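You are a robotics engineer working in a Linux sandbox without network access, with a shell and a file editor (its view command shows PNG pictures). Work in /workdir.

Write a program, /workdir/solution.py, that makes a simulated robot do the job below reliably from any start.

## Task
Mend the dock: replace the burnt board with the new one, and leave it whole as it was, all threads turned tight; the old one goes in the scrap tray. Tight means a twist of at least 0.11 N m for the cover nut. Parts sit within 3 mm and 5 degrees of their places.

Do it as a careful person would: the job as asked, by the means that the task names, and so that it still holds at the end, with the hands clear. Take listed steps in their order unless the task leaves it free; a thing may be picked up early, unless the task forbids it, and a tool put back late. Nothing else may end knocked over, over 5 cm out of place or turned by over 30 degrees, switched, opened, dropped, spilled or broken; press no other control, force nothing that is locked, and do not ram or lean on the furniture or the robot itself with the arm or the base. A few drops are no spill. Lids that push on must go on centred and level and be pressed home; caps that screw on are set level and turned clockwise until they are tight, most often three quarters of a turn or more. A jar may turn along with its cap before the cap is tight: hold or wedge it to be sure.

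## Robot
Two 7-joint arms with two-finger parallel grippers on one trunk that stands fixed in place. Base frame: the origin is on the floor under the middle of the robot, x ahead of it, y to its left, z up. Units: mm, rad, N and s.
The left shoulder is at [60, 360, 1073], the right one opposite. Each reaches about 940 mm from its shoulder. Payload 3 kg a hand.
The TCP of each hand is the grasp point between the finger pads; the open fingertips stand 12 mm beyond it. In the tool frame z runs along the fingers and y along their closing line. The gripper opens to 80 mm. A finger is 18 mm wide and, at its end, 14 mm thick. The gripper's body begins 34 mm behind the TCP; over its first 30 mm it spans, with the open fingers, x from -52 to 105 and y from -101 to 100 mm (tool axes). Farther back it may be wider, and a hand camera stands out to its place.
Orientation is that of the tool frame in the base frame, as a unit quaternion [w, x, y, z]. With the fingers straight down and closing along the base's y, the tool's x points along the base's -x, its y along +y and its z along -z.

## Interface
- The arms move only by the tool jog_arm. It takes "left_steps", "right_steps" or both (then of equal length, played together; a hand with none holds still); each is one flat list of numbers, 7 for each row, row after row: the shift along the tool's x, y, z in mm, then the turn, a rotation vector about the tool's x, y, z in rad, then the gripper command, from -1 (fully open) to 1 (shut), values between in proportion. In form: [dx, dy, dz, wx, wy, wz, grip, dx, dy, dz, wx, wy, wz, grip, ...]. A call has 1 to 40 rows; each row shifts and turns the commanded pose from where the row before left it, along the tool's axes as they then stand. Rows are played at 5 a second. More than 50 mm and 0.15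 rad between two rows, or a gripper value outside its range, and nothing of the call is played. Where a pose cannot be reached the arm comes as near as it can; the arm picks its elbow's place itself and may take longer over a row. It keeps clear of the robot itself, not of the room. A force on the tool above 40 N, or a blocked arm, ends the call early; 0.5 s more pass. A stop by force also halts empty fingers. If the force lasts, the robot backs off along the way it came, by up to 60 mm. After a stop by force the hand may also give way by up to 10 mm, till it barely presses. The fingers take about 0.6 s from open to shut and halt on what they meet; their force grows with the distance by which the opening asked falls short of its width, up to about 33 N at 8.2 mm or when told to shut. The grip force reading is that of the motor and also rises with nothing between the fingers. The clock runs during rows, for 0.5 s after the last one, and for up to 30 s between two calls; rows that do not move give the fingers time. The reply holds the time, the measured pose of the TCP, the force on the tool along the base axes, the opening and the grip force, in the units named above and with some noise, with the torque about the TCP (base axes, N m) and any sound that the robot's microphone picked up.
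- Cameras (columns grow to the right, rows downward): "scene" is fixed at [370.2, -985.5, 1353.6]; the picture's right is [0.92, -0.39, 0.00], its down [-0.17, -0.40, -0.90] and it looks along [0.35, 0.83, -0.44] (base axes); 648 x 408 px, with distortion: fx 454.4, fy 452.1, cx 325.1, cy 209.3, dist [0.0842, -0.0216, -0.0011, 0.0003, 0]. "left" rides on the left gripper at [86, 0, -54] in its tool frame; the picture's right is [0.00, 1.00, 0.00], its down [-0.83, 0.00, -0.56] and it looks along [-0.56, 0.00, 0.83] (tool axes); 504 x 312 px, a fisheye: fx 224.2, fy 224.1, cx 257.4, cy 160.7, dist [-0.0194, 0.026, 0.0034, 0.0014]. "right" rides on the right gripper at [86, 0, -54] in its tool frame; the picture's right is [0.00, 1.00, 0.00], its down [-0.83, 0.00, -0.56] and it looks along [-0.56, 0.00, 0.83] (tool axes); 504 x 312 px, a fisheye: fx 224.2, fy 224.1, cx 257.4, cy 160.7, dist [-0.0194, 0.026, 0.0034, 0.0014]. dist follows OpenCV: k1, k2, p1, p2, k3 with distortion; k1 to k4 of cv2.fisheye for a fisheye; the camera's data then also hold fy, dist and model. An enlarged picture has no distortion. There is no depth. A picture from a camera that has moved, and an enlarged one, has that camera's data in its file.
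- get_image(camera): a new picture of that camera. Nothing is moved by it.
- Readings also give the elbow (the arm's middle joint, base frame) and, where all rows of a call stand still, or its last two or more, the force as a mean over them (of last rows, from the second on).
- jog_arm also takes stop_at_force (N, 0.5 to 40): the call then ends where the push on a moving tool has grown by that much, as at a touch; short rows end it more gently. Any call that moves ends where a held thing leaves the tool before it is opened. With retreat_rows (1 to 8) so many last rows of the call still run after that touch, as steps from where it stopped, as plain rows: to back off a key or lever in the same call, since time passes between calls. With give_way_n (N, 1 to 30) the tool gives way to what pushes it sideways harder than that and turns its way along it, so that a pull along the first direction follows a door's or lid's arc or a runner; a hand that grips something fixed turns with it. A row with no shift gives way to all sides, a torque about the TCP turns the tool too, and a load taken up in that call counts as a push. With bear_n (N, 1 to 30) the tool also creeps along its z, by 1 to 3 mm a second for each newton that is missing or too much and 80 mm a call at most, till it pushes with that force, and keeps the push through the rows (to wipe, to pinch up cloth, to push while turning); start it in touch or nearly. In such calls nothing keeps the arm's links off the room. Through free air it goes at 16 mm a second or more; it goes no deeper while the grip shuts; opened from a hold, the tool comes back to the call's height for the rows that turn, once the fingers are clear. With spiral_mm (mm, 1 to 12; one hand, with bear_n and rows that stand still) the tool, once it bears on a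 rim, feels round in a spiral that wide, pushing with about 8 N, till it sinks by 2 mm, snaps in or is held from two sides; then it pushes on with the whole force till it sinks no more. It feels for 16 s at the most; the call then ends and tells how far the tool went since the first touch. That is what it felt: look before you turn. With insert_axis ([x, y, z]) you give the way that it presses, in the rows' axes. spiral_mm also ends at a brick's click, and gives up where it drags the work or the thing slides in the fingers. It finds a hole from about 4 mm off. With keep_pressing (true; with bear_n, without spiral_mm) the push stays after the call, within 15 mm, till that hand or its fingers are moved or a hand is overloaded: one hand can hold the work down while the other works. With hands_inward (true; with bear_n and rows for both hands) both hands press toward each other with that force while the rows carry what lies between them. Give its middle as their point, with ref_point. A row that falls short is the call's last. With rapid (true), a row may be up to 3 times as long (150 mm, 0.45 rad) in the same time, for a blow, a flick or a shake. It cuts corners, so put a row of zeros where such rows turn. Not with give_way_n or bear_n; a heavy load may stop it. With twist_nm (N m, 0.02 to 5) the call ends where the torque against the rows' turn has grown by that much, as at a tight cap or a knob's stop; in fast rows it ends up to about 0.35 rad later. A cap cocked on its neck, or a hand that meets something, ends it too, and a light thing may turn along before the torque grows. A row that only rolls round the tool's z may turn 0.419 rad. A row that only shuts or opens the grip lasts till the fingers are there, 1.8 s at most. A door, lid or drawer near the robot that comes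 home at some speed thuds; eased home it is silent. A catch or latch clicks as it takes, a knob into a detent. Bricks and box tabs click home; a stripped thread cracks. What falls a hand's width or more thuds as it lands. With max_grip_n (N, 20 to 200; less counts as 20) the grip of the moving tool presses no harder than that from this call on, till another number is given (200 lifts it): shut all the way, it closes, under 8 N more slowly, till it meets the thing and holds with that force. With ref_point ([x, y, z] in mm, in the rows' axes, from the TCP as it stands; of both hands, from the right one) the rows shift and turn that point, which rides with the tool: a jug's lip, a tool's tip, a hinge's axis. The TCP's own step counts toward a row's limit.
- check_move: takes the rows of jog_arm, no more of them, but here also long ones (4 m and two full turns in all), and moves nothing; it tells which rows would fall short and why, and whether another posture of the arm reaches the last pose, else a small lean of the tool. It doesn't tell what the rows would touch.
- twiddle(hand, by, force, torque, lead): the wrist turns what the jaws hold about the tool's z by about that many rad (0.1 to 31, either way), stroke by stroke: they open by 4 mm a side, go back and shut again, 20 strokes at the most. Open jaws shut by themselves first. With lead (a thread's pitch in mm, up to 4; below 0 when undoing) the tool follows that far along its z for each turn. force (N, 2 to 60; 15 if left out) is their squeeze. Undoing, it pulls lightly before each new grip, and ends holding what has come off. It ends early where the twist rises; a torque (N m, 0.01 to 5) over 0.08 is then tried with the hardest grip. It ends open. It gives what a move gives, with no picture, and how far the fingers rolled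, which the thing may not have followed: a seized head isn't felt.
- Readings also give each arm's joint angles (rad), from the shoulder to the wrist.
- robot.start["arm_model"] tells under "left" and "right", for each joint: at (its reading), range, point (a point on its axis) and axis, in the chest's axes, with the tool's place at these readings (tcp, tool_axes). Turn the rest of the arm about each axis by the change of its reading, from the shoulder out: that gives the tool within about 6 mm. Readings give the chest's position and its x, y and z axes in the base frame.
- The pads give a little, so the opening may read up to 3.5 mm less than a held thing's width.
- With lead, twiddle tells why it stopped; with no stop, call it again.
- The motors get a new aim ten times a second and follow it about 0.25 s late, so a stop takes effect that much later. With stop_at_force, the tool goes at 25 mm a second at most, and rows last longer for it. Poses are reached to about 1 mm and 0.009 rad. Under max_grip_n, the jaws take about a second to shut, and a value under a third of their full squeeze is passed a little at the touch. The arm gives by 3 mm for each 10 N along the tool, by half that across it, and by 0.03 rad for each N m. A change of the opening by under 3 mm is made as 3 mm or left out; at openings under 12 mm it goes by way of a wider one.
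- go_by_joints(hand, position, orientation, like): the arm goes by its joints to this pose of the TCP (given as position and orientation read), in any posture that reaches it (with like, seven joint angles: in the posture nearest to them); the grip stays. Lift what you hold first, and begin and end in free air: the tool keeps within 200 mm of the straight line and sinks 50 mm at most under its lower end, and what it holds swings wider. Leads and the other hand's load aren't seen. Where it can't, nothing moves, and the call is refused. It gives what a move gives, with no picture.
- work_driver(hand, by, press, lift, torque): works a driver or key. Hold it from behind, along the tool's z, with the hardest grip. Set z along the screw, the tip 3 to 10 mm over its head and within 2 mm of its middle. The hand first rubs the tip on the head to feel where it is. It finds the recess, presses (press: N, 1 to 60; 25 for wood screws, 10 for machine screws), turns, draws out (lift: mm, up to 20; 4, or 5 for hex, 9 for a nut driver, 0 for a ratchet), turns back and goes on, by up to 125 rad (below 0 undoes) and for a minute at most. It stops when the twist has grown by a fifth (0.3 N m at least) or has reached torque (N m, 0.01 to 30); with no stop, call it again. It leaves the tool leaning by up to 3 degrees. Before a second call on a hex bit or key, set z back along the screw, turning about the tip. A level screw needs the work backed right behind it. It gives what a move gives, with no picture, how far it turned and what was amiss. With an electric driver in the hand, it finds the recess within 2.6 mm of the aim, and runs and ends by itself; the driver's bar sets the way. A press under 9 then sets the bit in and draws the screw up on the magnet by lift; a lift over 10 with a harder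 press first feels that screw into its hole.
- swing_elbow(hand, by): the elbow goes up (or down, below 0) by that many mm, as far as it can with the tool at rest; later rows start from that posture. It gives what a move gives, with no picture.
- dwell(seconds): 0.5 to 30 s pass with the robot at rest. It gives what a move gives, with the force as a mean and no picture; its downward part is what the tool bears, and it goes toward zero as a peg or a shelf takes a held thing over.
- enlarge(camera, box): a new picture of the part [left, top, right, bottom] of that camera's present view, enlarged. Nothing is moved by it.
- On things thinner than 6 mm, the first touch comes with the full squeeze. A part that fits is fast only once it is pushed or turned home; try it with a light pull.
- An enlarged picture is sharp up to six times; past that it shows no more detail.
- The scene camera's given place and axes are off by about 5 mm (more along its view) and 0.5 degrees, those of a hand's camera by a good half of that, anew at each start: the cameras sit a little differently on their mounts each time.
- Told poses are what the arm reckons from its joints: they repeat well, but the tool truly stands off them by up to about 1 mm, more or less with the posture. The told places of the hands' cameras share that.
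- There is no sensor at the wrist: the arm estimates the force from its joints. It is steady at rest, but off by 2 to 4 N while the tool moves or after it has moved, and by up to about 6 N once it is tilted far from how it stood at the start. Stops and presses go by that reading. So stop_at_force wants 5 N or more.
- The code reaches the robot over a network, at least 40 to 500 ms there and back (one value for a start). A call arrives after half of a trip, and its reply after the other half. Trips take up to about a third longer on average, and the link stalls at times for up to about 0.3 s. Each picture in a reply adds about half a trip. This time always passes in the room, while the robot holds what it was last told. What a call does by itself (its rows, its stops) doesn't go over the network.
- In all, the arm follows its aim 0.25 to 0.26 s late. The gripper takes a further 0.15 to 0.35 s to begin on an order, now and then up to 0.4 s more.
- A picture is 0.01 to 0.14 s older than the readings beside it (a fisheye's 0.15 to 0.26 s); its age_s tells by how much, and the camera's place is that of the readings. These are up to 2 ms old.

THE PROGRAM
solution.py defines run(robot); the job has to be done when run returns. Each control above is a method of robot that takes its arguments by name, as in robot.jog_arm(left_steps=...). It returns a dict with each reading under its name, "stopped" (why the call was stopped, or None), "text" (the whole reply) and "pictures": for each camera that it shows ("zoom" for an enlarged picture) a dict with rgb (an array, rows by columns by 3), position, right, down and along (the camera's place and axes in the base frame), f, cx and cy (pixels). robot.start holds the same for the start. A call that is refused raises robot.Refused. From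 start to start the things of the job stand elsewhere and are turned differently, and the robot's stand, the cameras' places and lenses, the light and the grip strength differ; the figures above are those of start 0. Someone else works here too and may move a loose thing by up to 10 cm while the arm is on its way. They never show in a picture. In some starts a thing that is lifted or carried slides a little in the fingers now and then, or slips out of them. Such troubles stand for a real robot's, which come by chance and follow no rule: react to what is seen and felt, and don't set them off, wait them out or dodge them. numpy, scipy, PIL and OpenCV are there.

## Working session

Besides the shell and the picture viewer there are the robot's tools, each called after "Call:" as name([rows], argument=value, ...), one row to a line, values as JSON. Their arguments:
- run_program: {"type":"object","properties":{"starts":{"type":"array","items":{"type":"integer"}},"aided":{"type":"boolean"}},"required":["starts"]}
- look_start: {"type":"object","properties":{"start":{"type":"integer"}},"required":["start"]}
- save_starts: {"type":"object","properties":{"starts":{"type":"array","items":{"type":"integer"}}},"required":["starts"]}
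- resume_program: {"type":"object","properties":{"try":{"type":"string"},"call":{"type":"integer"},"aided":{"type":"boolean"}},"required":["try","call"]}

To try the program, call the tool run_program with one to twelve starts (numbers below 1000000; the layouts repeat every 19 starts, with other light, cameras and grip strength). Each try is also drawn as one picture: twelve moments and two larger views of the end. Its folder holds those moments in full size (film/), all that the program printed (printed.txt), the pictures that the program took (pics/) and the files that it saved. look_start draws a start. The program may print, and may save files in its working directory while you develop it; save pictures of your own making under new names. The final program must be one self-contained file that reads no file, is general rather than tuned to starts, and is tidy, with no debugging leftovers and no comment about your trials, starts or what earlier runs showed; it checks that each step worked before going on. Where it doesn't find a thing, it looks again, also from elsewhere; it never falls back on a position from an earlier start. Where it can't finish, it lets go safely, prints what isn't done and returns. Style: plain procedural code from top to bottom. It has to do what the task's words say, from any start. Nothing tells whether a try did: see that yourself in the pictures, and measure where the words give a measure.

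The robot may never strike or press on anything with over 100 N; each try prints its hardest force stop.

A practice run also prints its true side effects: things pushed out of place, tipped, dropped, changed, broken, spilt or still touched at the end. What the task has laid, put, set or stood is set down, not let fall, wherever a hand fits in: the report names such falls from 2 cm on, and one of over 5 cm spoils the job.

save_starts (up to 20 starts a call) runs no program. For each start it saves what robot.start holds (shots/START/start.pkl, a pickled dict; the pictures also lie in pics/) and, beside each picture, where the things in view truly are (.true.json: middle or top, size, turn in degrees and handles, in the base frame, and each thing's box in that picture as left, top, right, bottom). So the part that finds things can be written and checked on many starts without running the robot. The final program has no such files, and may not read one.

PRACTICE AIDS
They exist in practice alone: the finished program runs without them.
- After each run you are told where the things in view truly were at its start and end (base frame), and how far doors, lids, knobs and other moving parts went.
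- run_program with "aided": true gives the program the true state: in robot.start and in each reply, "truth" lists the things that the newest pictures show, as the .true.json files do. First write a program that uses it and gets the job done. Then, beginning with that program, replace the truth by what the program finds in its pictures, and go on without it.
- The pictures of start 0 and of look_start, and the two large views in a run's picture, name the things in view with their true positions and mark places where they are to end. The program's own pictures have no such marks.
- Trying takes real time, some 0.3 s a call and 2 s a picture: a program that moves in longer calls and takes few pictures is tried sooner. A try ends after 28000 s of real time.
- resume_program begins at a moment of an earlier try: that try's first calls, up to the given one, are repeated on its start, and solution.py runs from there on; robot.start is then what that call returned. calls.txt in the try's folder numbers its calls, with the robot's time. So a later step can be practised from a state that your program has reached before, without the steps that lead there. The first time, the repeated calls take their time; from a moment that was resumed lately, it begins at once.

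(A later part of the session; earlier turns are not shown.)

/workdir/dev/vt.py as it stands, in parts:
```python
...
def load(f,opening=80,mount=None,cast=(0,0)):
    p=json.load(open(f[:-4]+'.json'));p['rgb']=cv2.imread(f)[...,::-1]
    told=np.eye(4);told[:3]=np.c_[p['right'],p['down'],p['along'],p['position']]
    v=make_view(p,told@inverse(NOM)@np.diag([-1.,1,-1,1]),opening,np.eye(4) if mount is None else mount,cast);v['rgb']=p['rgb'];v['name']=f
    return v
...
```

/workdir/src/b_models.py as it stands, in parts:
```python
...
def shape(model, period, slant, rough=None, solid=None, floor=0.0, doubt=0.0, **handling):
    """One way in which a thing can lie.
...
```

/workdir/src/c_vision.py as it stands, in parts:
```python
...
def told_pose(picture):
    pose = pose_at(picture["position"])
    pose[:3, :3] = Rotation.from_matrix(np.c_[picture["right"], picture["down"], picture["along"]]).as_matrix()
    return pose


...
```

View /workdir/dev/proof33.png

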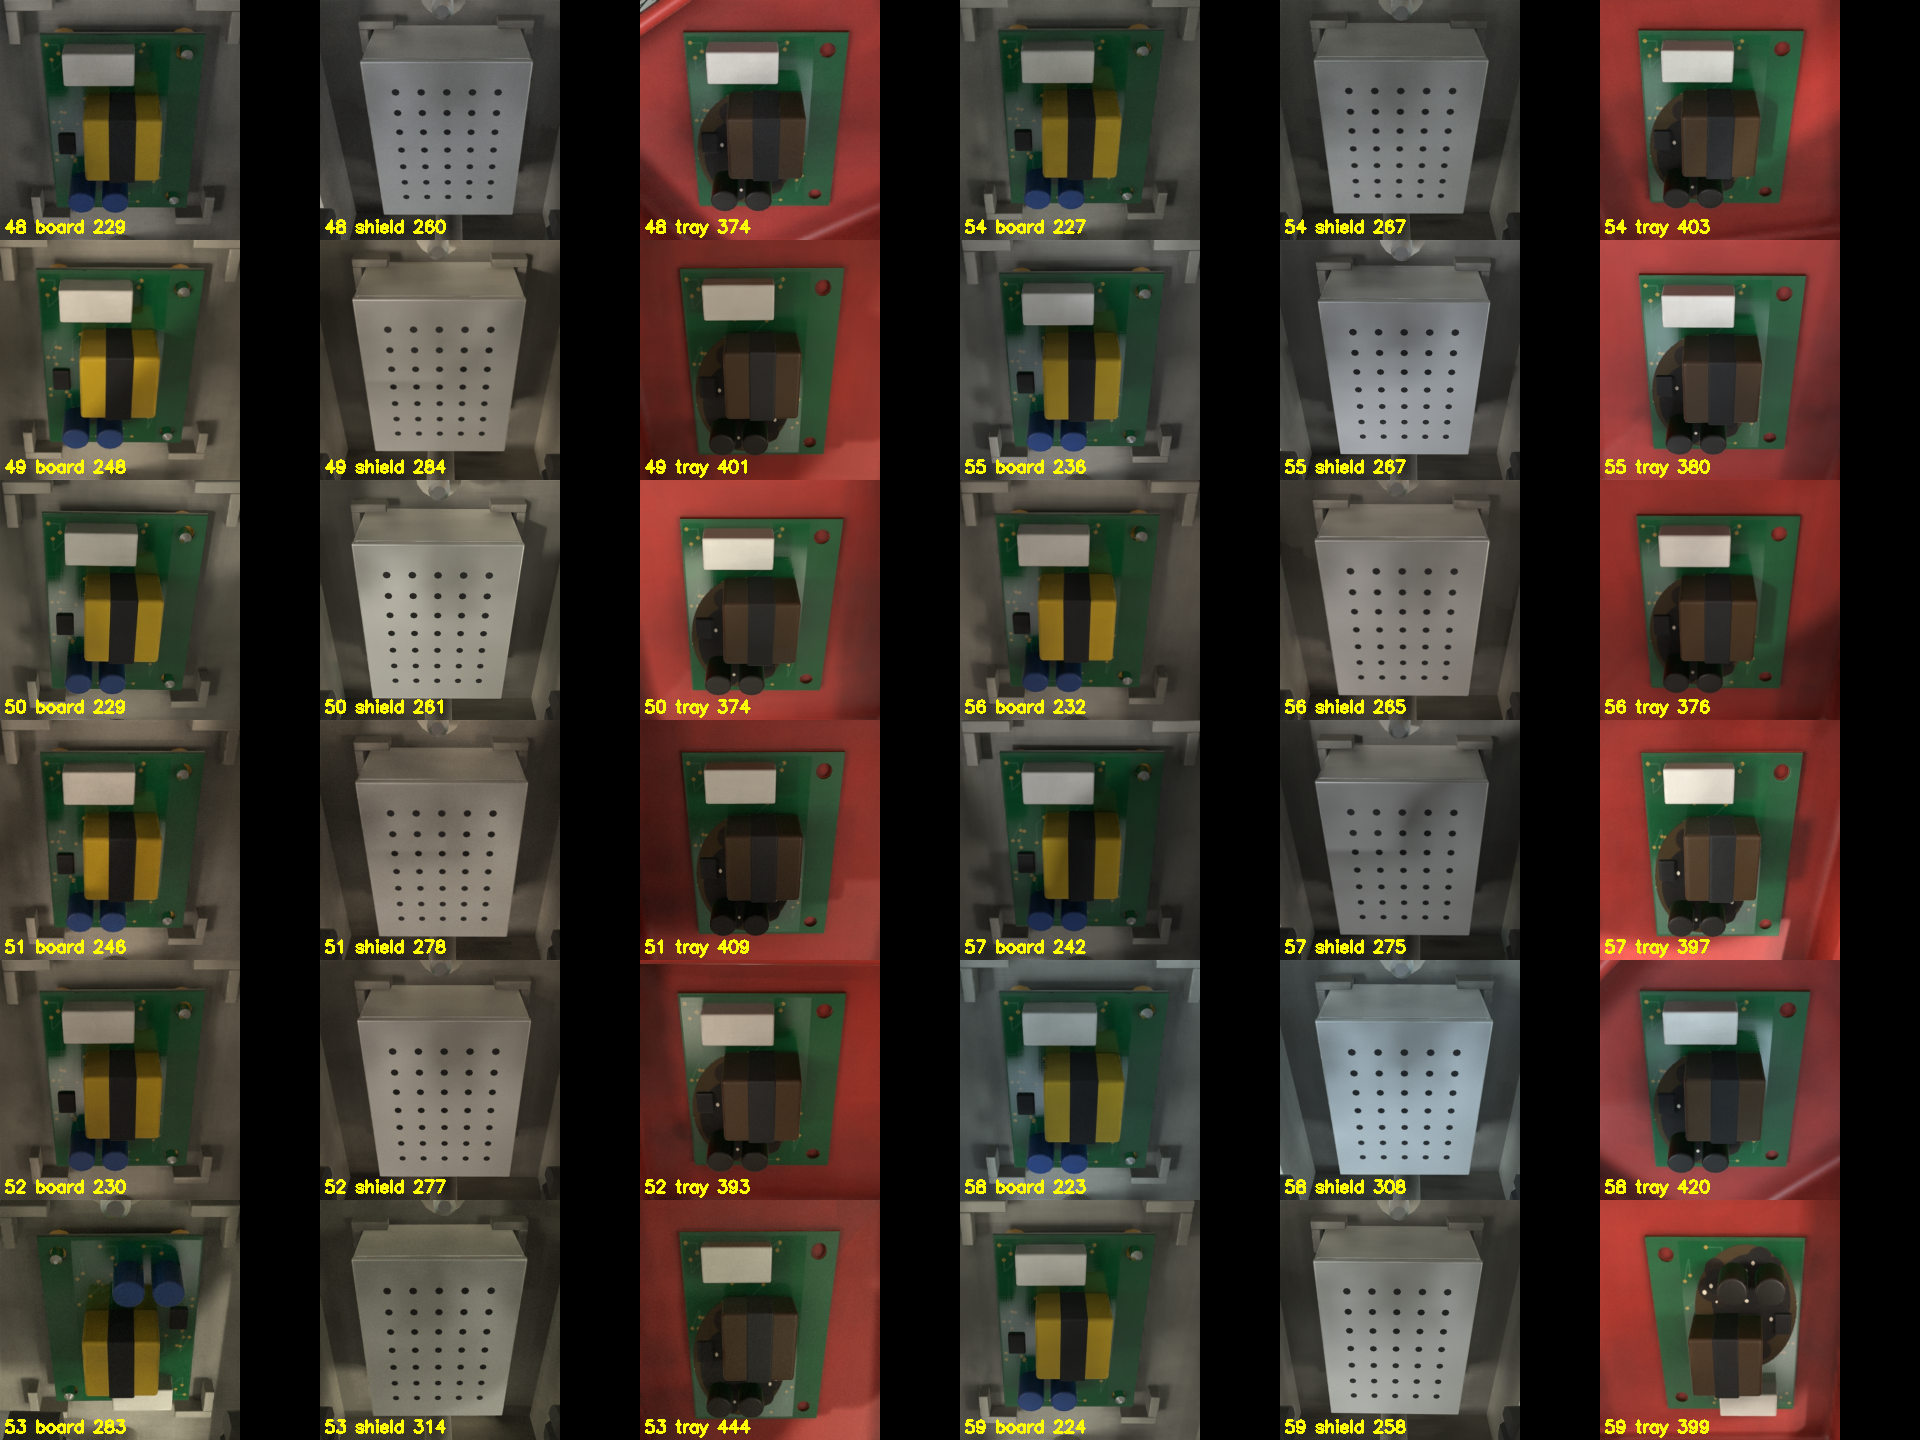

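Call:
run_program(starts=[60,61,62,63,64,65,66,4021,77777,123456,500003,999331])

```text
start 60: the program ran to its end; ended at 1231 s after 332 calls; force stops 0; side effects: none; picture: runs/034_start60/film.png
truly, at the start (base frame, mm): dock housing middle [744.0, 137.0, 881.0], turned -85.0 degrees; new board middle [788.0, 355.0, 866.0], turned 14.0 degrees; dock cover middle [744.0, 137.0, 904.0], turned -85.0 degrees; cover nut middle [739.0, 193.0, 902.0], turned -85.0 degrees; cover nut middle [749.0, 81.0, 902.0], turned -85.0 degrees; scrap tray top [746.0, -9.0, 862.0], turned 179.0 degrees; dock leaflet middle [721.0, -356.0, 983.0], turned -89.0 degrees; scrap tray middle [746.0, -9.0, 870.0], turned 179.0 degrees; foam pad middle [723.0, 289.0, 862.0], turned -88.0 degrees
truly, at the end (base frame, mm): dock housing middle [742.0, 136.0, 881.0], turned -85.0 degrees; dock cover middle [742.0, 137.0, 904.0], turned -85.0 degrees; cover nut middle [738.0, 192.0, 902.0], turned -159.0 degrees; cover nut middle [747.0, 80.0, 902.0], turned -141.0 degrees; burnt board middle [733.0, -9.0, 870.0], turned -89.0 degrees; scrap tray top [746.0, -9.0, 862.0], turned 179.0 degrees; dock leaflet middle [721.0, -356.0, 983.0], turned -89.0 degrees
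truly, parts that move: function key switch slides from 0 (shut) to 0 (open) mm: -0 at the start, -0 to -0 on the way, -0 at the end; quote key switch slides from 0 (shut) to 0 (open) mm: -0 at the start, -0 to -0 on the way, -0 at the end; tilde key switch slides from 0 (shut) to 0 (open) mm: -0 at the start, -0 to -0 on the way, -0 at the end; shift key switch slides from 0 (shut) to 0 (open) mm: -0 at the start, -0 to -0 on the way, -0 at the end; tab key switch slides from 0 (shut) to 0 (open) mm: -0 at the start, -0 to -0 on the way, -0 at the end; escape key switch slides from 0 (shut) to 0 (open) mm: -0 at the start, -0 to -0 on the way, -0 at the end; a key switch slides from 0 (shut) to 0 (open) mm: -0 at the start, -0 to -0 on the way, -0 at the end; rewind key switch slides from 0 (shut) to 0 (open) mm: -0 at the start, -0 to -0 on the way, -0 at the end
The dock is mended.

start 61: the program ran to its end; ended at 1280 s after 345 calls; force stops 0; side effects: none; picture: runs/034_start61/film.png
truly, at the start (base frame, mm): dock housing middle [794.0, 198.0, 881.0], turned -90.0 degrees; new board middle [867.0, 351.0, 866.0], turned -77.0 degrees; dock cover middle [794.0, 198.0, 904.0], turned -90.0 degrees; cover nut middle [793.0, 254.0, 902.0], turned -90.0 degrees; cover nut middle [794.0, 142.0, 902.0], turned -90.0 degrees; scrap tray top [768.0, 50.0, 862.0], turned -175.0 degrees; dock leaflet middle [771.0, -380.0, 983.0], turned -91.0 degrees; scrap tray middle [768.0, 50.0, 870.0], turned -175.0 degrees; foam pad middle [791.0, 332.0, 862.0], turned -94.0 degrees; repair mat middle [781.0, 173.0, 854.0], turned -94.0 degrees
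truly, at the end (base frame, mm): dock housing middle [793.0, 198.0, 881.0], turned -90.0 degrees; dock cover middle [793.0, 198.0, 904.0], turned -90.0 degrees; cover nut middle [792.0, 254.0, 902.0], turned -142.0 degrees; cover nut middle [793.0, 142.0, 902.0], turned -100.0 degrees; burnt board middle [755.0, 49.0, 870.0], turned -90.0 degrees; scrap tray top [768.0, 50.0, 862.0], turned -175.0 degrees; dock leaflet middle [771.0, -380.0, 983.0], turned -91.0 degrees
truly, parts that move: escape key switch slides from 0 (shut) to 0 (open) mm: -0 at the start, -0 to -0 on the way, -0 at the end; tilde key switch slides from 0 (shut) to 0 (open) mm: -0 at the start, -0 to -0 on the way, -0 at the end; tab key switch slides from 0 (shut) to 0 (open) mm: -0 at the start, -0 to -0 on the way, -0 at the end; rewind key switch slides from 0 (shut) to 0 (open) mm: -0 at the start, -0 to -0 on the way, -0 at the end; quote key switch slides from 0 (shut) to 0 (open) mm: -0 at the start, -0 to -0 on the way, -0 at the end; menu key switch slides from 0 (shut) to 0 (open) mm: -0 at the start, -0 to -0 on the way, -0 at the end; up key switch slides from 0 (shut) to 0 (open) mm: -0 at the start, -0 to -0 on the way, -0 at the end; down key switch slides from 0 (shut) to 0 (open) mm: -0 at the start, -0 to -0 on the way, -0 at the end
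The dock is mended.

start 62: the program ran to its end; ended at 1403 s after 363 calls; force stops 0; side effects: none; picture: runs/034_start62/film.png
truly, at the start (base frame, mm): dock housing middle [612.0, 59.0, 881.0], turned -96.0 degrees; new board middle [630.0, 251.0, 872.0], turned -40.0 degrees; dock cover middle [612.0, 59.0, 904.0], turned -96.0 degrees; cover nut middle [618.0, 115.0, 902.0], turned -96.0 degrees; cover nut middle [607.0, 4.0, 902.0], turned -96.0 degrees; scrap tray top [594.0, -91.0, 862.0], turned 90.0 degrees; foam pad middle [616.0, 201.0, 862.0], turned -91.0 degrees; repair mat middle [614.0, 41.0, 854.0], turned -91.0 degrees; dock leaflet middle [616.0, -490.0, 983.0], turned -91.0 degrees; printed spacer block middle [820.0, 250.0, 857.0], turned -85.0 degrees; scrap tray middle [594.0, -91.0, 870.0], turned 90.0 degrees; cover glass middle [820.0, 410.0, 851.0], turned -94.0 degrees; needle file middle [781.0, 9.0, 855.0], turned -90.0 degrees; keyboard circuit board middle [846.0, 23.0, 857.0], turned -88.0 degrees; front panel middle [880.0, -83.0, 856.0], turned -86.0 degrees; steel parts dish middle [950.0, 250.0, 871.0], turned -90.0 degrees
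truly, at the end (base frame, mm): dock housing middle [610.0, 59.0, 881.0], turned -96.0 degrees; dock cover middle [610.0, 60.0, 904.0], turned -96.0 degrees; cover nut middle [616.0, 115.0, 902.0], turned -158.0 degrees; cover nut middle [604.0, 4.0, 902.0], turned -159.0 degrees; burnt board middle [599.0, -94.0, 870.0], turned -96.0 degrees; scrap tray top [594.0, -90.0, 862.0], turned 90.0 degrees; dock leaflet middle [616.0, -490.0, 983.0], turned -91.0 degrees
truly, parts that move: escape key switch slides from 0 (shut) to 0 (open) mm: -0 at the start, -0 to -0 on the way, -0 at the end; tilde key switch slides from 0 (shut) to 0 (open) mm: -0 at the start, -0 to -0 on the way, -0 at the end; tab key switch slides from 0 (shut) to 0 (open) mm: -0 at the start, -0 to -0 on the way, -0 at the end; quote key switch slides from 0 (shut) to 0 (open) mm: -0 at the start, -0 to -0 on the way, -0 at the end; menu key switch slides from 0 (shut) to 0 (open) mm: -0 at the start, -0 to -0 on the way, -0 at the end; one key switch slides from 0 (shut) to 0 (open) mm: -0 at the start, -0 to -0 on the way, -0 at the end; alcohol spray trigger turns from 0 (shut) to 20 (open) degrees: -0 at the start, -0 to -0 on the way, -0 at the end; function key switch slides from 0 (shut) to 0 (open) mm: -0 at the start, -0 to -0 on the way, -0 at the end
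Setback: the fingers met something on their way down to the cover.
Setback: the cover had to be nudged free.
The dock is mended.

start 63: the program ran to its end; ended at 1619 s after 406 calls; force stops 0; side effects: none; picture: runs/034_start63/film.png
truly, at the start (base frame, mm): dock housing middle [674.0, 34.0, 881.0], turned -93.0 degrees; new board middle [774.0, -8.0, 864.0], turned -166.0 degrees; dock cover middle [674.0, 34.0, 904.0], turned -93.0 degrees; cover nut middle [677.0, 90.0, 902.0], turned -93.0 degrees; cover nut middle [671.0, -22.0, 902.0], turned -93.0 degrees; scrap tray top [720.0, -134.0, 862.0], turned 61.0 degrees; scrap tray middle [720.0, -134.0, 870.0], turned 61.0 degrees; repair mat middle [676.0, 2.0, 854.0], turned -94.0 degrees; dock leaflet middle [681.0, -497.0, 983.0], turned -89.0 degrees; foam pad middle [689.0, 162.0, 862.0], turned -94.0 degrees; needle file middle [831.0, 9.0, 855.0], turned -90.0 degrees; printed spacer block middle [870.0, 250.0, 857.0], turned -85.0 degrees; front panel middle [930.0, -83.0, 856.0], turned -86.0 degrees; cover glass middle [870.0, 410.0, 851.0], turned -94.0 degrees
truly, at the end (base frame, mm): dock housing middle [672.0, 29.0, 881.0], turned -96.0 degrees; new board middle [672.0, 29.0, 876.0], turned -96.0 degrees; shield can middle [673.0, 29.0, 876.0], turned -96.0 degrees; dock cover middle [672.0, 30.0, 904.0], turned -96.0 degrees; cover nut middle [678.0, 85.0, 902.0], turned -148.0 degrees; cover nut middle [667.0, -27.0, 902.0], turned -153.0 degrees; burnt board middle [720.0, -131.0, 870.0], turned 105.0 degrees; scrap tray top [720.0, -134.0, 862.0], turned 61.0 degrees; dock leaflet middle [681.0, -497.0, 983.0], turned -89.0 degrees
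truly, parts that move: escape key switch slides from 0 (shut) to 0 (open) mm: -0 at the start, -0 to -0 on the way, -0 at the end; tilde key switch slides from 0 (shut) to 0 (open) mm: -0 at the start, -0 to -0 on the way, -0 at the end; tab key switch slides from 0 (shut) to 0 (open) mm: -0 at the start, -0 to -0 on the way, -0 at the end; quote key switch slides from 0 (shut) to 0 (open) mm: -0 at the start, -0 to -0 on the way, -0 at the end; rewind key switch slides from 0 (shut) to 0 (open) mm: -0 at the start, -0 to -0 on the way, -0 at the end; shift key switch slides from 0 (shut) to 0 (open) mm: -0 at the start, -0 to -0 on the way, -0 at the end; function key switch slides from 0 (shut) to 0 (open) mm: -0 at the start, -0 to -0 on the way, -0 at the end; a key switch slides from 0 (shut) to 0 (open) mm: -0 at the start, -0 to -0 on the way, -0 at the end
Setback: the shield slipped out of the fingers.
The dock is mended.

start 64: the program ran to its end; ended at 1333 s after 349 calls; force stops 0; side effects: none; picture: runs/034_start64/film.png
truly, at the start (base frame, mm): dock housing middle [727.0, -22.0, 881.0], turned -89.0 degrees; new board middle [645.0, 121.0, 866.0], turned 22.0 degrees; dock cover middle [727.0, -22.0, 904.0], turned -89.0 degrees; cover nut middle [726.0, 34.0, 902.0], turned -89.0 degrees; cover nut middle [728.0, -78.0, 902.0], turned -89.0 degrees; scrap tray top [744.0, -171.0, 862.0], turned -86.0 degrees; dock leaflet middle [732.0, -499.0, 983.0], turned -94.0 degrees; scrap tray middle [744.0, -171.0, 870.0], turned -86.0 degrees; foam pad middle [722.0, 156.0, 862.0], turned -86.0 degrees; repair mat middle [733.0, -4.0, 854.0], turned -86.0 degrees
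truly, at the end (base frame, mm): dock housing middle [724.0, -22.0, 881.0], turned -90.0 degrees; new board middle [723.0, -22.0, 876.0], turned -90.0 degrees; shield can middle [723.0, -22.0, 876.0], turned -90.0 degrees; dock cover middle [724.0, -22.0, 904.0], turned -89.0 degrees; cover nut middle [724.0, 34.0, 902.0], turned -140.0 degrees; cover nut middle [724.0, -78.0, 902.0], turned 44.0 degrees; burnt board middle [752.0, -175.0, 870.0], turned 97.0 degrees; scrap tray top [745.0, -171.0, 862.0], turned -86.0 degrees; dock leaflet middle [732.0, -499.0, 983.0], turned -94.0 degrees
truly, parts that move: function key switch slides from 0 (shut) to 0 (open) mm: -0 at the start, -0 to -0 on the way, -0 at the end; quote key switch slides from 0 (shut) to 0 (open) mm: -0 at the start, -0 to -0 on the way, -0 at the end; shift key switch slides from 0 (shut) to 0 (open) mm: -0 at the start, -0 to -0 on the way, -0 at the end; tilde key switch slides from 0 (shut) to 0 (open) mm: -0 at the start, -0 to -0 on the way, -0 at the end; tab key switch slides from 0 (shut) to 0 (open) mm: -0 at the start, -0 to -0 on the way, -0 at the end; escape key switch slides from 0 (shut) to 0 (open) mm: -0 at the start, -0 to -0 on the way, -0 at the end; rewind key switch slides from 0 (shut) to 0 (open) mm: -0 at the start, -0 to -0 on the way, -0 at the end
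The dock is mended.

start 65: the program ran to its end; ended at 1386 s after 340 calls; force stops 0; side effects: none; picture: runs/034_start65/film.png
truly, at the start (base frame, mm): dock housing middle [721.0, 21.0, 881.0], turned -90.0 degrees; new board middle [727.0, 281.0, 858.0], turned -156.0 degrees; dock cover middle [721.0, 21.0, 904.0], turned -90.0 degrees; cover nut middle [721.0, 77.0, 902.0], turned -90.0 degrees; cover nut middle [720.0, -35.0, 902.0], turned -90.0 degrees; scrap tray top [690.0, -135.0, 862.0], turned 71.0 degrees; scrap tray middle [690.0, -135.0, 870.0], turned 71.0 degrees; foam pad middle [745.0, 162.0, 862.0], turned -92.0 degrees; dock leaflet middle [750.0, -512.0, 983.0], turned -91.0 degrees; repair mat middle [738.0, 2.0, 854.0], turned -92.0 degrees
truly, at the end (base frame, mm): dock housing middle [719.0, 21.0, 881.0], turned -91.0 degrees; dock cover middle [718.0, 21.0, 904.0], turned -90.0 degrees; cover nut middle [719.0, 77.0, 902.0], turned -140.0 degrees; cover nut middle [718.0, -35.0, 902.0], turned 178.0 degrees; burnt board middle [682.0, -123.0, 870.0], turned -111.0 degrees; scrap tray top [690.0, -135.0, 862.0], turned 71.0 degrees; dock leaflet middle [750.0, -512.0, 983.0], turned -91.0 degrees
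truly, parts that move: tilde key switch slides from 0 (shut) to 0 (open) mm: -0 at the start, -0 to -0 on the way, -0 at the end; escape key switch slides from 0 (shut) to 0 (open) mm: -0 at the start, -0 to -0 on the way, -0 at the end; quote key switch slides from 0 (shut) to 0 (open) mm: -0 at the start, -0 to -0 on the way, -0 at the end; tab key switch slides from 0 (shut) to 0 (open) mm: -0 at the start, -0 to -0 on the way, -0 at the end; function key switch slides from 0 (shut) to 0 (open) mm: -0 at the start, -0 to -0 on the way, -0 at the end; shift key switch slides from 0 (shut) to 0 (open) mm: -0 at the start, -0 to -0 on the way, -0 at the end; control key switch slides from 0 (shut) to 0 (open) mm: -0 at the start, -0 to -0 on the way, -0 at the end; rewind key switch slides from 0 (shut) to 0 (open) mm: -0 at the start, -0 to -0 on the way, -0 at the end
The dock is mended.

start 66: the program ran to its end; ended at 1297 s after 337 calls; force stops 0; side effects: none; picture: runs/034_start66/film.png
truly, at the start (base frame, mm): dock housing middle [605.0, 75.0, 881.0], turned -92.0 degrees; new board middle [503.0, 164.0, 866.0], turned 142.0 degrees; dock cover middle [605.0, 75.0, 904.0], turned -92.0 degrees; cover nut middle [607.0, 131.0, 902.0], turned -92.0 degrees; cover nut middle [603.0, 19.0, 902.0], turned -92.0 degrees; scrap tray top [591.0, -127.0, 862.0], turned -90.0 degrees; scrap tray middle [591.0, -127.0, 870.0], turned -90.0 degrees; foam pad middle [591.0, 201.0, 862.0], turned -90.0 degrees; repair mat middle [591.0, 41.0, 854.0], turned -90.0 degrees; printed spacer block middle [770.0, 250.0, 857.0], turned -85.0 degrees; needle file middle [731.0, 9.0, 855.0], turned -90.0 degrees; front panel middle [830.0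, -83.0, 856.0], turned -86.0 degrees; keyboard circuit board middle [796.0, 23.0, 857.0], turned -88.0 degrees; antistatic zip bag middle [869.0, -84.0, 857.0], turned -86.0 degrees; soldering mat middle [866.0, -83.0, 853.0], turned -90.0 degrees; cover glass middle [770.0, 410.0, 851.0], turned -94.0 degrees
truly, at the end (base frame, mm): dock housing middle [600.0, 76.0, 881.0], turned -92.0 degrees; dock cover middle [601.0, 77.0, 904.0], turned -92.0 degrees; cover nut middle [603.0, 132.0, 902.0], turned -145.0 degrees; cover nut middle [598.0, 20.0, 902.0], turned -137.0 degrees; burnt board middle [600.0, -131.0, 870.0], turned -93.0 degrees; scrap tray top [591.0, -126.0, 862.0], turned -90.0 degrees; dock leaflet middle [585.0, -510.0, 983.0], turned -90.0 degrees
truly, parts that move: alcohol spray trigger turns from 0 (shut) to 20 (open) degrees: -0 at the start, -0 to -0 on the way, -0 at the end; escape key switch slides from 0 (shut) to 0 (open) mm: -0 at the start, -0 to -0 on the way, -0 at the end; tilde key switch slides from 0 (shut) to 0 (open) mm: -0 at the start, -0 to -0 on the way, -0 at the end; rewind key switch slides from 0 (shut) to 0 (open) mm: -0 at the start, -0 to -0 on the way, -0 at the end; tab key switch slides from 0 (shut) to 0 (open) mm: -0 at the start, -0 to -0 on the way, -0 at the end; menu key switch slides from 0 (shut) to 0 (open) mm: -0 at the start, -0 to -0 on the way, -0 at the end; one key switch slides from 0 (shut) to 0 (open) mm: -0 at the start, -0 to -0 on the way, -0 at the end; quote key switch slides from 0 (shut) to 0 (open) mm: -0 at the start, -0 to -0 on the way, -0 at the end
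The dock is mended.

start 4021: the program ran to its end; ended at 1289 s after 348 calls; force stops 0; side effects: none; picture: runs/034_start4021/film.png
truly, at the start (base frame, mm): dock housing middle [711.0, 174.0, 881.0], turned -85.0 degrees; new board middle [683.0, 303.0, 871.0], turned -176.0 degrees; dock cover middle [711.0, 174.0, 904.0], turned -85.0 degrees; cover nut middle [706.0, 230.0, 902.0], turned -85.0 degrees; cover nut middle [716.0, 119.0, 902.0], turned -85.0 degrees; scrap tray top [697.0, 27.0, 862.0], turned -91.0 degrees; scrap tray middle [697.0, 27.0, 870.0], turned -91.0 degrees; dock leaflet middle [711.0, -383.0, 983.0], turned -90.0 degrees; foam pad middle [701.0, 355.0, 862.0], turned -91.0 degrees; repair mat middle [699.0, 195.0, 854.0], turned -91.0 degrees; front panel middle [930.0, 67.0, 856.0], turned -86.0 degrees
truly, at the end (base frame, mm): dock housing middle [708.0, 174.0, 881.0], turned -84.0 degrees; dock cover middle [708.0, 175.0, 904.0], turned -84.0 degrees; cover nut middle [702.0, 230.0, 902.0], turned -154.0 degrees; cover nut middle [714.0, 119.0, 902.0], turned -138.0 degrees; burnt board middle [701.0, 22.0, 870.0], turned -95.0 degrees; scrap tray top [697.0, 27.0, 862.0], turned -91.0 degrees; dock leaflet middle [711.0, -383.0, 983.0], turned -90.0 degrees; foam pad middle [700.0, 357.0, 862.0], turned -90.0 degrees
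truly, parts that move: escape key switch slides from 0 (shut) to 0 (open) mm: -0 at the start, -0 to -0 on the way, -0 at the end; tilde key switch slides from 0 (shut) to 0 (open) mm: -0 at the start, -0 to -0 on the way, -0 at the end; tab key switch slides from 0 (shut) to 0 (open) mm: -0 at the start, -0 to -0 on the way, -0 at the end; quote key switch slides from 0 (shut) to 0 (open) mm: -0 at the start, -0 to -0 on the way, -0 at the end; shift key switch slides from 0 (shut) to 0 (open) mm: -0 at the start, -0 to -0 on the way, -0 at the end; function key switch slides from 0 (shut) to 0 (open) mm: -0 at the start, -0 to -0 on the way, -0 at the end; rewind key switch slides from 0 (shut) to 0 (open) mm: -0 at the start, -0 to -0 on the way, -0 at the end; one key switch slides from 0 (shut) to 0 (open) mm: -0 at the start, -0 to -0 on the way, -0 at the end
The dock is mended.

start 77777: the program ran to its end; ended at 1287 s after 351 calls; force stops 0; side effects: none; picture: runs/034_start77777/film.png
truly, at the start (base frame, mm): dock housing middle [628.0, 68.0, 881.0], turned -89.0 degrees; new board middle [665.0, 186.0, 870.0], turned 14.0 degrees; dock cover middle [628.0, 68.0, 904.0], turned -89.0 degrees; cover nut middle [627.0, 124.0, 902.0], turned -89.0 degrees; cover nut middle [629.0, 12.0, 902.0], turned -89.0 degrees; scrap tray top [605.0, -102.0, 862.0], turned -154.0 degrees; scrap tray middle [605.0, -102.0, 870.0], turned -154.0 degrees; foam pad middle [622.0, 198.0, 862.0], turned -86.0 degrees; repair mat middle [635.0, 39.0, 854.0], turned -86.0 degrees; needle file middle [781.0, 9.0, 855.0], turned -90.0 degrees; printed spacer block middle [820.0, 250.0, 857.0], turned -85.0 degrees; cover glass middle [820.0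, 410.0, 851.0], turned -94.0 degrees; dock leaflet middle [637.0, -497.0, 983.0], turned -94.0 degrees; front panel middle [880.0, -83.0, 856.0], turned -86.0 degrees; keyboard circuit board middle [846.0, 23.0, 857.0], turned -88.0 degrees
truly, at the end (base frame, mm): dock housing middle [626.0, 68.0, 881.0], turned -89.0 degrees; dock cover middle [625.0, 68.0, 904.0], turned -89.0 degrees; cover nut middle [625.0, 124.0, 902.0], turned -146.0 degrees; cover nut middle [627.0, 12.0, 902.0], turned -142.0 degrees; burnt board middle [597.0, -105.0, 870.0], turned -98.0 degrees; scrap tray top [605.0, -102.0, 862.0], turned -154.0 degrees; dock leaflet middle [637.0, -497.0, 983.0], turned -94.0 degrees
truly, parts that move: escape key switch slides from 0 (shut) to 0 (open) mm: -0 at the start, -0 to -0 on the way, -0 at the end; tilde key switch slides from 0 (shut) to 0 (open) mm: -0 at the start, -0 to -0 on the way, -0 at the end; rewind key switch slides from 0 (shut) to 0 (open) mm: -0 at the start, -0 to -0 on the way, -0 at the end; tab key switch slides from 0 (shut) to 0 (open) mm: -0 at the start, -0 to -0 on the way, -0 at the end; quote key switch slides from 0 (shut) to 0 (open) mm: -0 at the start, -0 to -0 on the way, -0 at the end; menu key switch slides from 0 (shut) to 0 (open) mm: -0 at the start, -0 to -0 on the way, -0 at the end; one key switch slides from 0 (shut) to 0 (open) mm: -0 at the start, -0 to -0 on the way, -0 at the end; shift key switch slides from 0 (shut) to 0 (open) mm: -0 at the start, -0 to -0 on the way, -0 at the end
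Setback: the cover lies otherwise than planned for.
The dock is mended.

start 123456: the program ran to its end; ended at 1403 s after 352 calls; force stops 0; side effects: none; picture: runs/034_start123456/film.png
truly, at the start (base frame, mm): dock housing middle [718.0, -1.0, 881.0], turned -101.0 degrees; new board middle [650.0, 177.0, 866.0], turned 79.0 degrees; dock cover middle [718.0, -1.0, 904.0], turned -101.0 degrees; cover nut middle [728.0, 55.0, 902.0], turned -101.0 degrees; cover nut middle [707.0, -56.0, 902.0], turned -101.0 degrees; scrap tray top [715.0, -185.0, 862.0], turned -91.0 degrees; scrap tray middle [715.0, -185.0, 870.0], turned -91.0 degrees; foam pad middle [720.0, 143.0, 862.0], turned -91.0 degrees; repair mat middle [718.0, -17.0, 854.0], turned -91.0 degrees; dock leaflet middle [749.0, -488.0, 983.0], turned -89.0 degrees
truly, at the end (base frame, mm): dock housing middle [714.0, -1.0, 881.0], turned -101.0 degrees; new board middle [713.0, -1.0, 876.0], turned -101.0 degrees; shield can middle [714.0, -1.0, 876.0], turned -101.0 degrees; dock cover middle [714.0, -1.0, 904.0], turned -101.0 degrees; cover nut middle [724.0, 54.0, 902.0], turned 179.0 degrees; cover nut middle [703.0, -56.0, 902.0], turned -149.0 degrees; burnt board middle [723.0, -188.0, 870.0], turned 89.0 degrees; scrap tray top [715.0, -185.0, 862.0], turned -91.0 degrees; dock leaflet middle [749.0, -488.0, 983.0], turned -89.0 degrees
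truly, parts that move: tilde key switch slides from 0 (shut) to 0 (open) mm: -0 at the start, -0 to -0 on the way, -0 at the end; quote key switch slides from 0 (shut) to 0 (open) mm: -0 at the start, -0 to -0 on the way, -0 at the end; escape key switch slides from 0 (shut) to 0 (open) mm: -0 at the start, -0 to -0 on the way, -0 at the end; tab key switch slides from 0 (shut) to 0 (open) mm: -0 at the start, -0 to -0 on the way, -0 at the end; function key switch slides from 0 (shut) to 0 (open) mm: -0 at the start, -0 to -0 on the way, -0 at the end; shift key switch slides from 0 (shut) to 0 (open) mm: -0 at the start, -0 to -0 on the way, -0 at the end; one key switch slides from 0 (shut) to 0 (open) mm: -0 at the start, -0 to -0 on the way, -0 at the end; q key switch slides from 0 (shut) to 0 (open) mm: -0 at the start, -0 to -0 on the way, -0 at the end
The dock is mended.

start 500003: the program ran to its end; ended at 1275 s after 341 calls; force stops 0; side effects: none; picture: runs/034_start500003/film.png
truly, at the start (base frame, mm): dock housing middle [617.0, -7.0, 881.0], turned -84.0 degrees; new board middle [584.0, 159.0, 872.0], turned 159.0 degrees; dock cover middle [617.0, -7.0, 904.0], turned -84.0 degrees; cover nut middle [611.0, 49.0, 902.0], turned -84.0 degrees; cover nut middle [623.0, -62.0, 902.0], turned -84.0 degrees; scrap tray top [616.0, -155.0, 862.0], turned -89.0 degrees; foam pad middle [608.0, 172.0, 862.0], turned -89.0 degrees; scrap tray middle [616.0, -155.0, 870.0], turned -89.0 degrees; dock leaflet middle [645.0, -481.0, 983.0], turned -92.0 degrees; repair mat middle [612.0, 13.0, 854.0], turned -89.0 degrees; printed spacer block middle [820.0, 250.0, 857.0], turned -85.0 degrees; needle file middle [781.0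, 9.0, 855.0], turned -90.0 degrees; cover glass middle [820.0, 410.0, 851.0], turned -94.0 degrees; keyboard circuit board middle [846.0, 23.0, 857.0], turned -88.0 degrees
truly, at the end (base frame, mm): dock housing middle [615.0, -6.0, 881.0], turned -83.0 degrees; dock cover middle [615.0, -6.0, 904.0], turned -83.0 degrees; cover nut middle [608.0, 49.0, 902.0], turned -133.0 degrees; cover nut middle [622.0, -62.0, 902.0], turned -93.0 degrees; burnt board middle [624.0, -159.0, 870.0], turned -90.0 degrees; scrap tray top [616.0, -155.0, 862.0], turned -89.0 degrees; dock leaflet middle [645.0, -481.0, 983.0], turned -92.0 degrees
truly, parts that move: escape key switch slides from 0 (shut) to 0 (open) mm: -0 at the start, -0 to -0 on the way, -0 at the end; tilde key switch slides from 0 (shut) to 0 (open) mm: -0 at the start, -0 to -0 on the way, -0 at the end; rewind key switch slides from 0 (shut) to 0 (open) mm: -0 at the start, -0 to -0 on the way, -0 at the end; tab key switch slides from 0 (shut) to 0 (open) mm: -0 at the start, -0 to -0 on the way, -0 at the end; quote key switch slides from 0 (shut) to 0 (open) mm: -0 at the start, -0 to -0 on the way, -0 at the end; function key switch slides from 0 (shut) to 0 (open) mm: -0 at the start, -0 to -0 on the way, -0 at the end; shift key switch slides from 0 (shut) to 0 (open) mm: -0 at the start, -0 to -0 on the way, -0 at the end; control key switch slides from 0 (shut) to 0 (open) mm: -0 at the start, -0 to -0 on the way, -0 at the end
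The dock is mended.

start 999331: the program ran to its end; ended at 1377 s after 359 calls; force stops 0; side effects: none; picture: runs/034_start999331/film.png
truly, at the start (base frame, mm): dock housing middle [727.0, -22.0, 881.0], turned -89.0 degrees; new board middle [645.0, 121.0, 866.0], turned 22.0 degrees; dock cover middle [727.0, -22.0, 904.0], turned -89.0 degrees; cover nut middle [726.0, 34.0, 902.0], turned -89.0 degrees; cover nut middle [728.0, -78.0, 902.0], turned -89.0 degrees; scrap tray top [744.0, -171.0, 862.0], turned -86.0 degrees; foam pad middle [722.0, 156.0, 862.0], turned -86.0 degrees; scrap tray middle [744.0, -171.0, 870.0], turned -86.0 degrees; repair mat middle [733.0, -4.0, 854.0], turned -86.0 degrees; dock leaflet middle [732.0, -499.0, 983.0], turned -94.0 degrees
truly, at the end (base frame, mm): dock housing middle [725.0, -22.0, 881.0], turned -89.0 degrees; new board middle [725.0, -22.0, 876.0], turned -89.0 degrees; shield can middle [725.0, -22.0, 876.0], turned -89.0 degrees; dock cover middle [725.0, -22.0, 904.0], turned -89.0 degrees; cover nut middle [724.0, 34.0, 902.0], turned -164.0 degrees; cover nut middle [726.0, -78.0, 902.0], turned 43.0 degrees; burnt board middle [753.0, -176.0, 870.0], turned 97.0 degrees; scrap tray top [744.0, -171.0, 862.0], turned -86.0 degrees; dock leaflet middle [732.0, -499.0, 983.0], turned -94.0 degrees
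truly, parts that move: function key switch slides from 0 (shut) to 0 (open) mm: -0 at the start, -0 to -0 on the way, -0 at the end; quote key switch slides from 0 (shut) to 0 (open) mm: -0 at the start, -0 to -0 on the way, -0 at the end; shift key switch slides from 0 (shut) to 0 (open) mm: -0 at the start, -0 to -0 on the way, -0 at the end; tilde key switch slides from 0 (shut) to 0 (open) mm: -0 at the start, -0 to -0 on the way, -0 at the end; tab key switch slides from 0 (shut) to 0 (open) mm: -0 at the start, -0 to -0 on the way, -0 at the end; escape key switch slides from 0 (shut) to 0 (open) mm: -0 at the start, -0 to -0 on the way, -0 at the end; rewind key switch slides from 0 (shut) to 0 (open) mm: -0 at the start, -0 to -0 on the way, -0 at the end
The dock is mended.
```

```bash
cd /workdir && OMP_NUM_THREADS=1 python3 dev/proof.py dev/proof34.png $(for i in 60 61 62 63 64 65 66 4021 77777 123456 500003 999331; do echo 034_start$i; done); cat runs/034_start62/printed.txt; ls runs/034_start62/pics/*.png | sed 's/.*\///' | tr '\n' ' '
```

```text
Setback: the fingers met something on their way down to the cover.
Setback: the cover had to be nudged free.
The dock is mended.
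000_left.png 000_right.png 000_scene.png 004_left.png 005_zoom.png 008_zoom.png 010_zoom.png 013_zoom.png 015_zoom.png 018_zoom.png 020_zoom.png 032_left.png 033_zoom.png 035_left.png 036_zoom.png 039_left.png 042_left.png 045_zoom.png 047_zoom.png 050_zoom.png 070_zoom.png 072_zoom.png 075_left.png 078_left.png 080_zoom.png 082_zoom.png 084_zoom.png 103_zoom.png 105_zoom.png 108_zoom.png 111_left.png 113_left.png 115_zoom.png 131_zoom.png 133_zoom.png 136_left.png 139_left.png 141_zoom.png 158_zoom.png 160_zoom.png 162_zoom.png 165_left.png 166_zoom.png 168_left.png 170_left.png 173_zoom.png 182_left.png 190_zoom.png 193_zoom.png 196_left.png 198_left.png 200_zoom.png 202_zoom.png 208_zoom.png 213_zoom.png 214_zoom.png 218_zoom.png 225_zoom.png 227_zoom.png 229_zoom.png 231_zoom.png 233_zoom.png 240_zoom.png 245_zoom.png 246_zoom.png 250_zoom.png 260_zoom.png 262_zoom.png 264_zoom.png 267_zoom.png 269_zoom.png 277_zoom.png 286_left.png 288_zoom.png 290_zoom.png 292_zoom.png 294_zoom.png 300_zoom.png 304_zoom.png 305_zoom.png 317_zoom.png 319_zoom.png 321_zoom.png 323_zoom.png 325_zoom.png 327_zoom.png 333_zoom.png 337_zoom.png 338_zoom.png 351_zoom.png 353_zoom.png 355_zoom.png 357_zoom.png 359_zoom.png 361_zoom.png 364_zoom.png 366_zoom.png 371_zoom.png 375_zoom.png 376_zoom.png 389_zoom.png 391_zoom.png 393_zoom.png 396_left.png 397_zoom.png 399_zoom.png 
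```

View /workdir/dev/proof34.png

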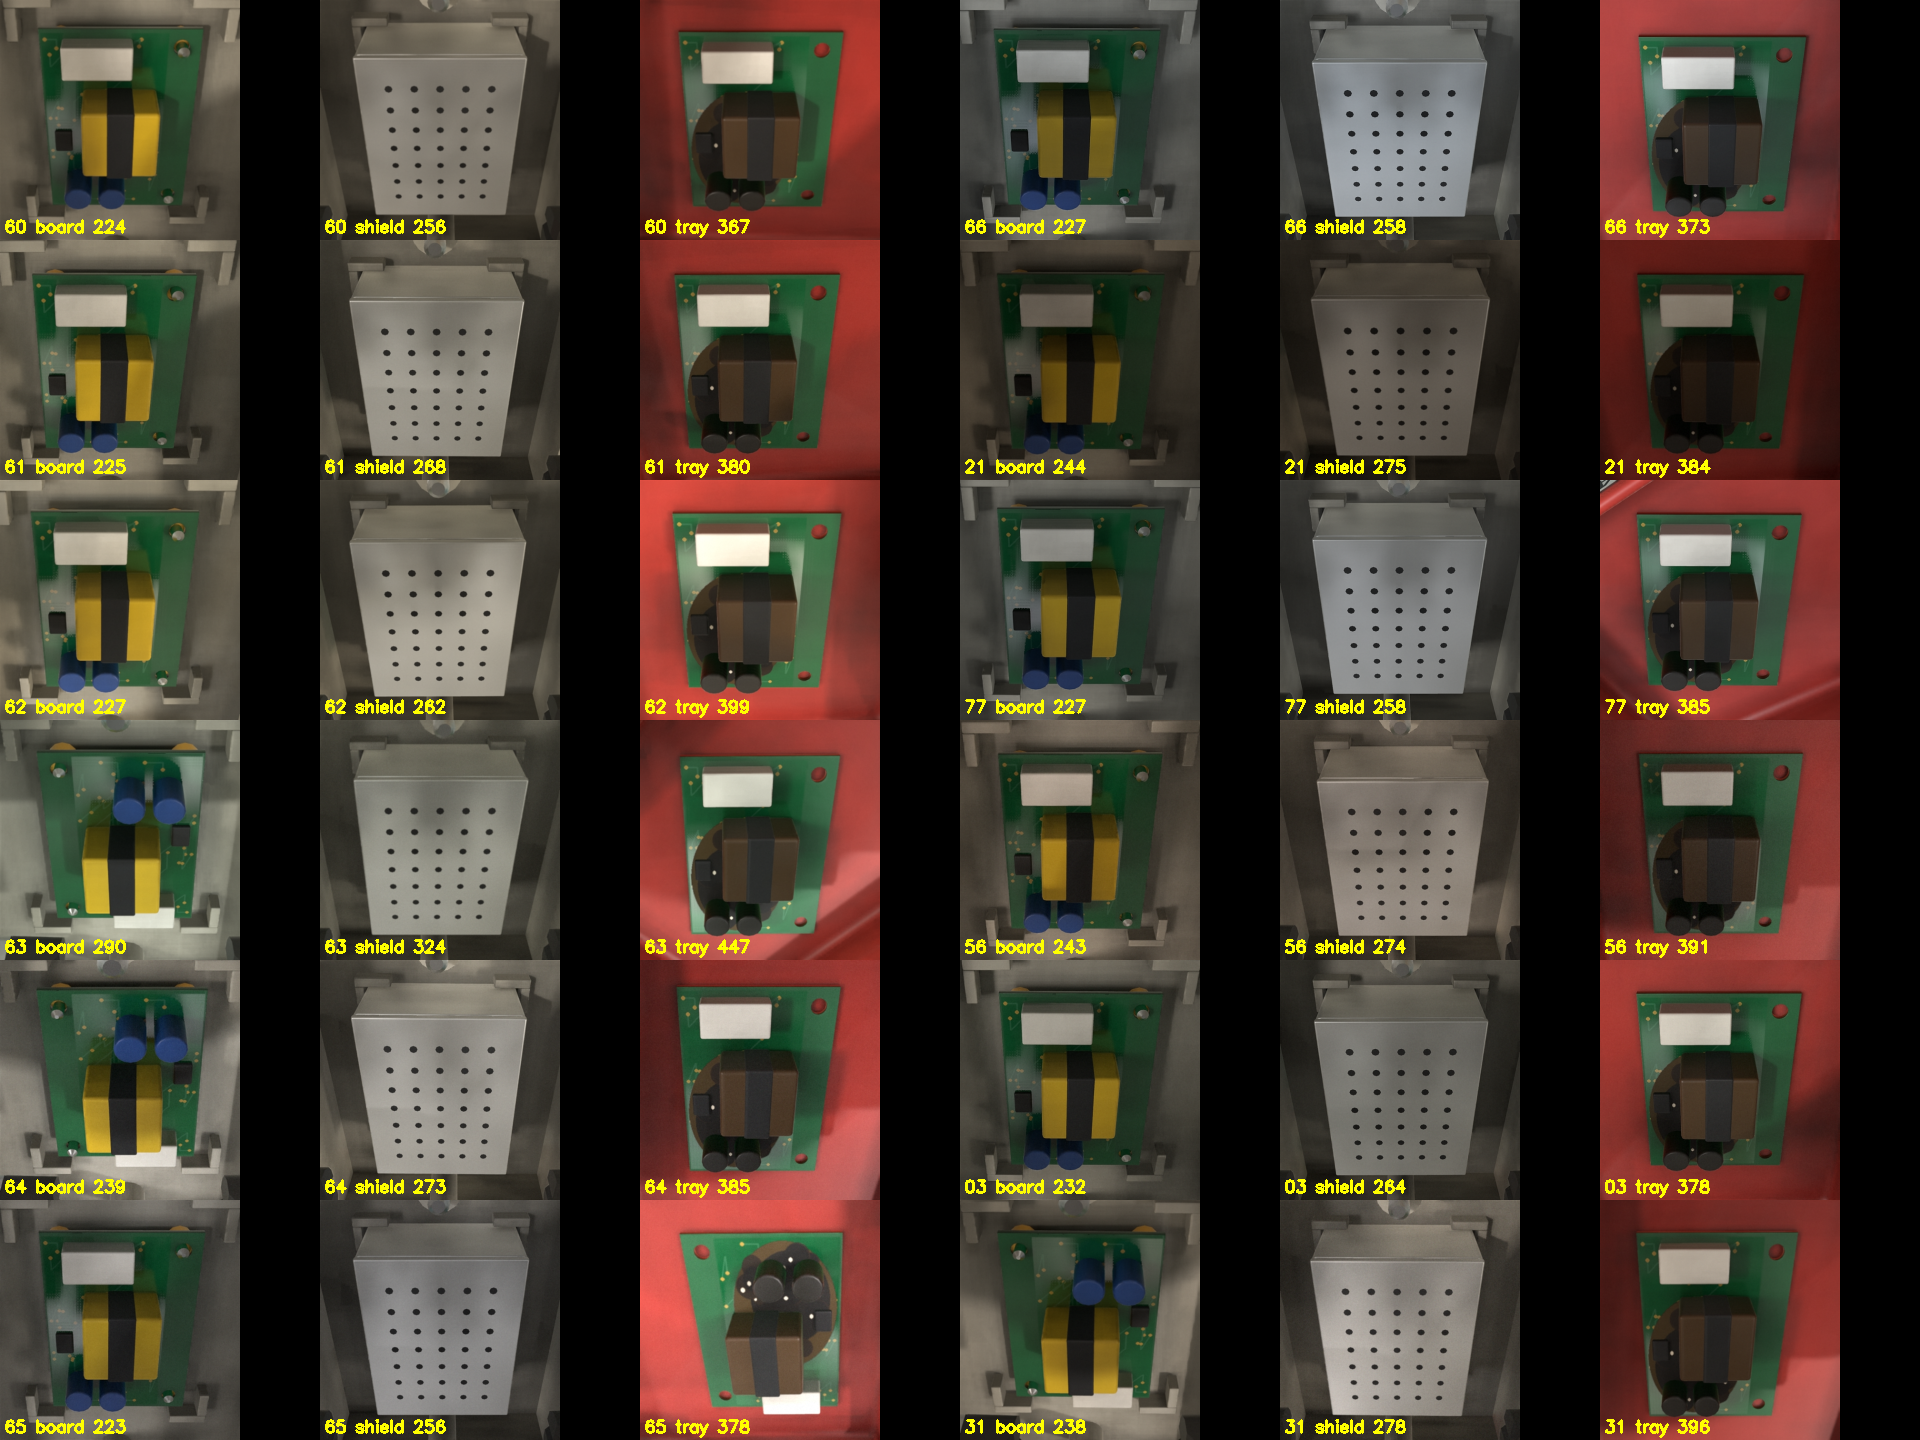

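```bash
cd /workdir && python3 - <<'EOF'
import cv2,numpy as np,json,glob
def tile(f,t):
    im=cv2.imread(f);s=min(400/im.shape[1],280/im.shape[0]);im=cv2.resize(im,None,fx=s,fy=s,interpolation=cv2.INTER_AREA)
    o=np.zeros((280,400,3),np.uint8);o[:im.shape[0],:im.shape[1]]=im[:280,:400];cv2.putText(o,t+' '+f.split('/')[-1][:3],(4,272),0,0.55,(0,255,255),2);return o
a=[f'runs/034_start62/pics/{n}.png' for n in ('198_left','269_zoom','277_zoom','286_left')]
fs=sorted(glob.glob('runs/034_start63/pics/*.png'))
print([f.split('/')[-1][:-4] for f in fs if 125<int(f.split('/')[-1][:3])<215])
for f in a: print(f[-12:],np.round(json.load(open(f[:-4]+'.json'))['position']))
cv2.imwrite('dev/h62.png',np.hstack([tile(f,'62') for f in a]))
EOF
```

```text
['130_zoom', '132_zoom', '134_zoom', '138_left', '140_left', '142_zoom', '158_zoom', '160_zoom', '163_left', '165_left', '167_zoom', '182_left', '183_zoom', '185_zoom', '188_left', '190_left', '192_zoom', '208_zoom', '210_zoom', '212_zoom']
198_left.png [ 435.  339. 1105.]
269_zoom.png [639. 463. 968.]
277_zoom.png [ 620.  145. 1003.]
286_left.png [ 474.  376. 1103.]
```

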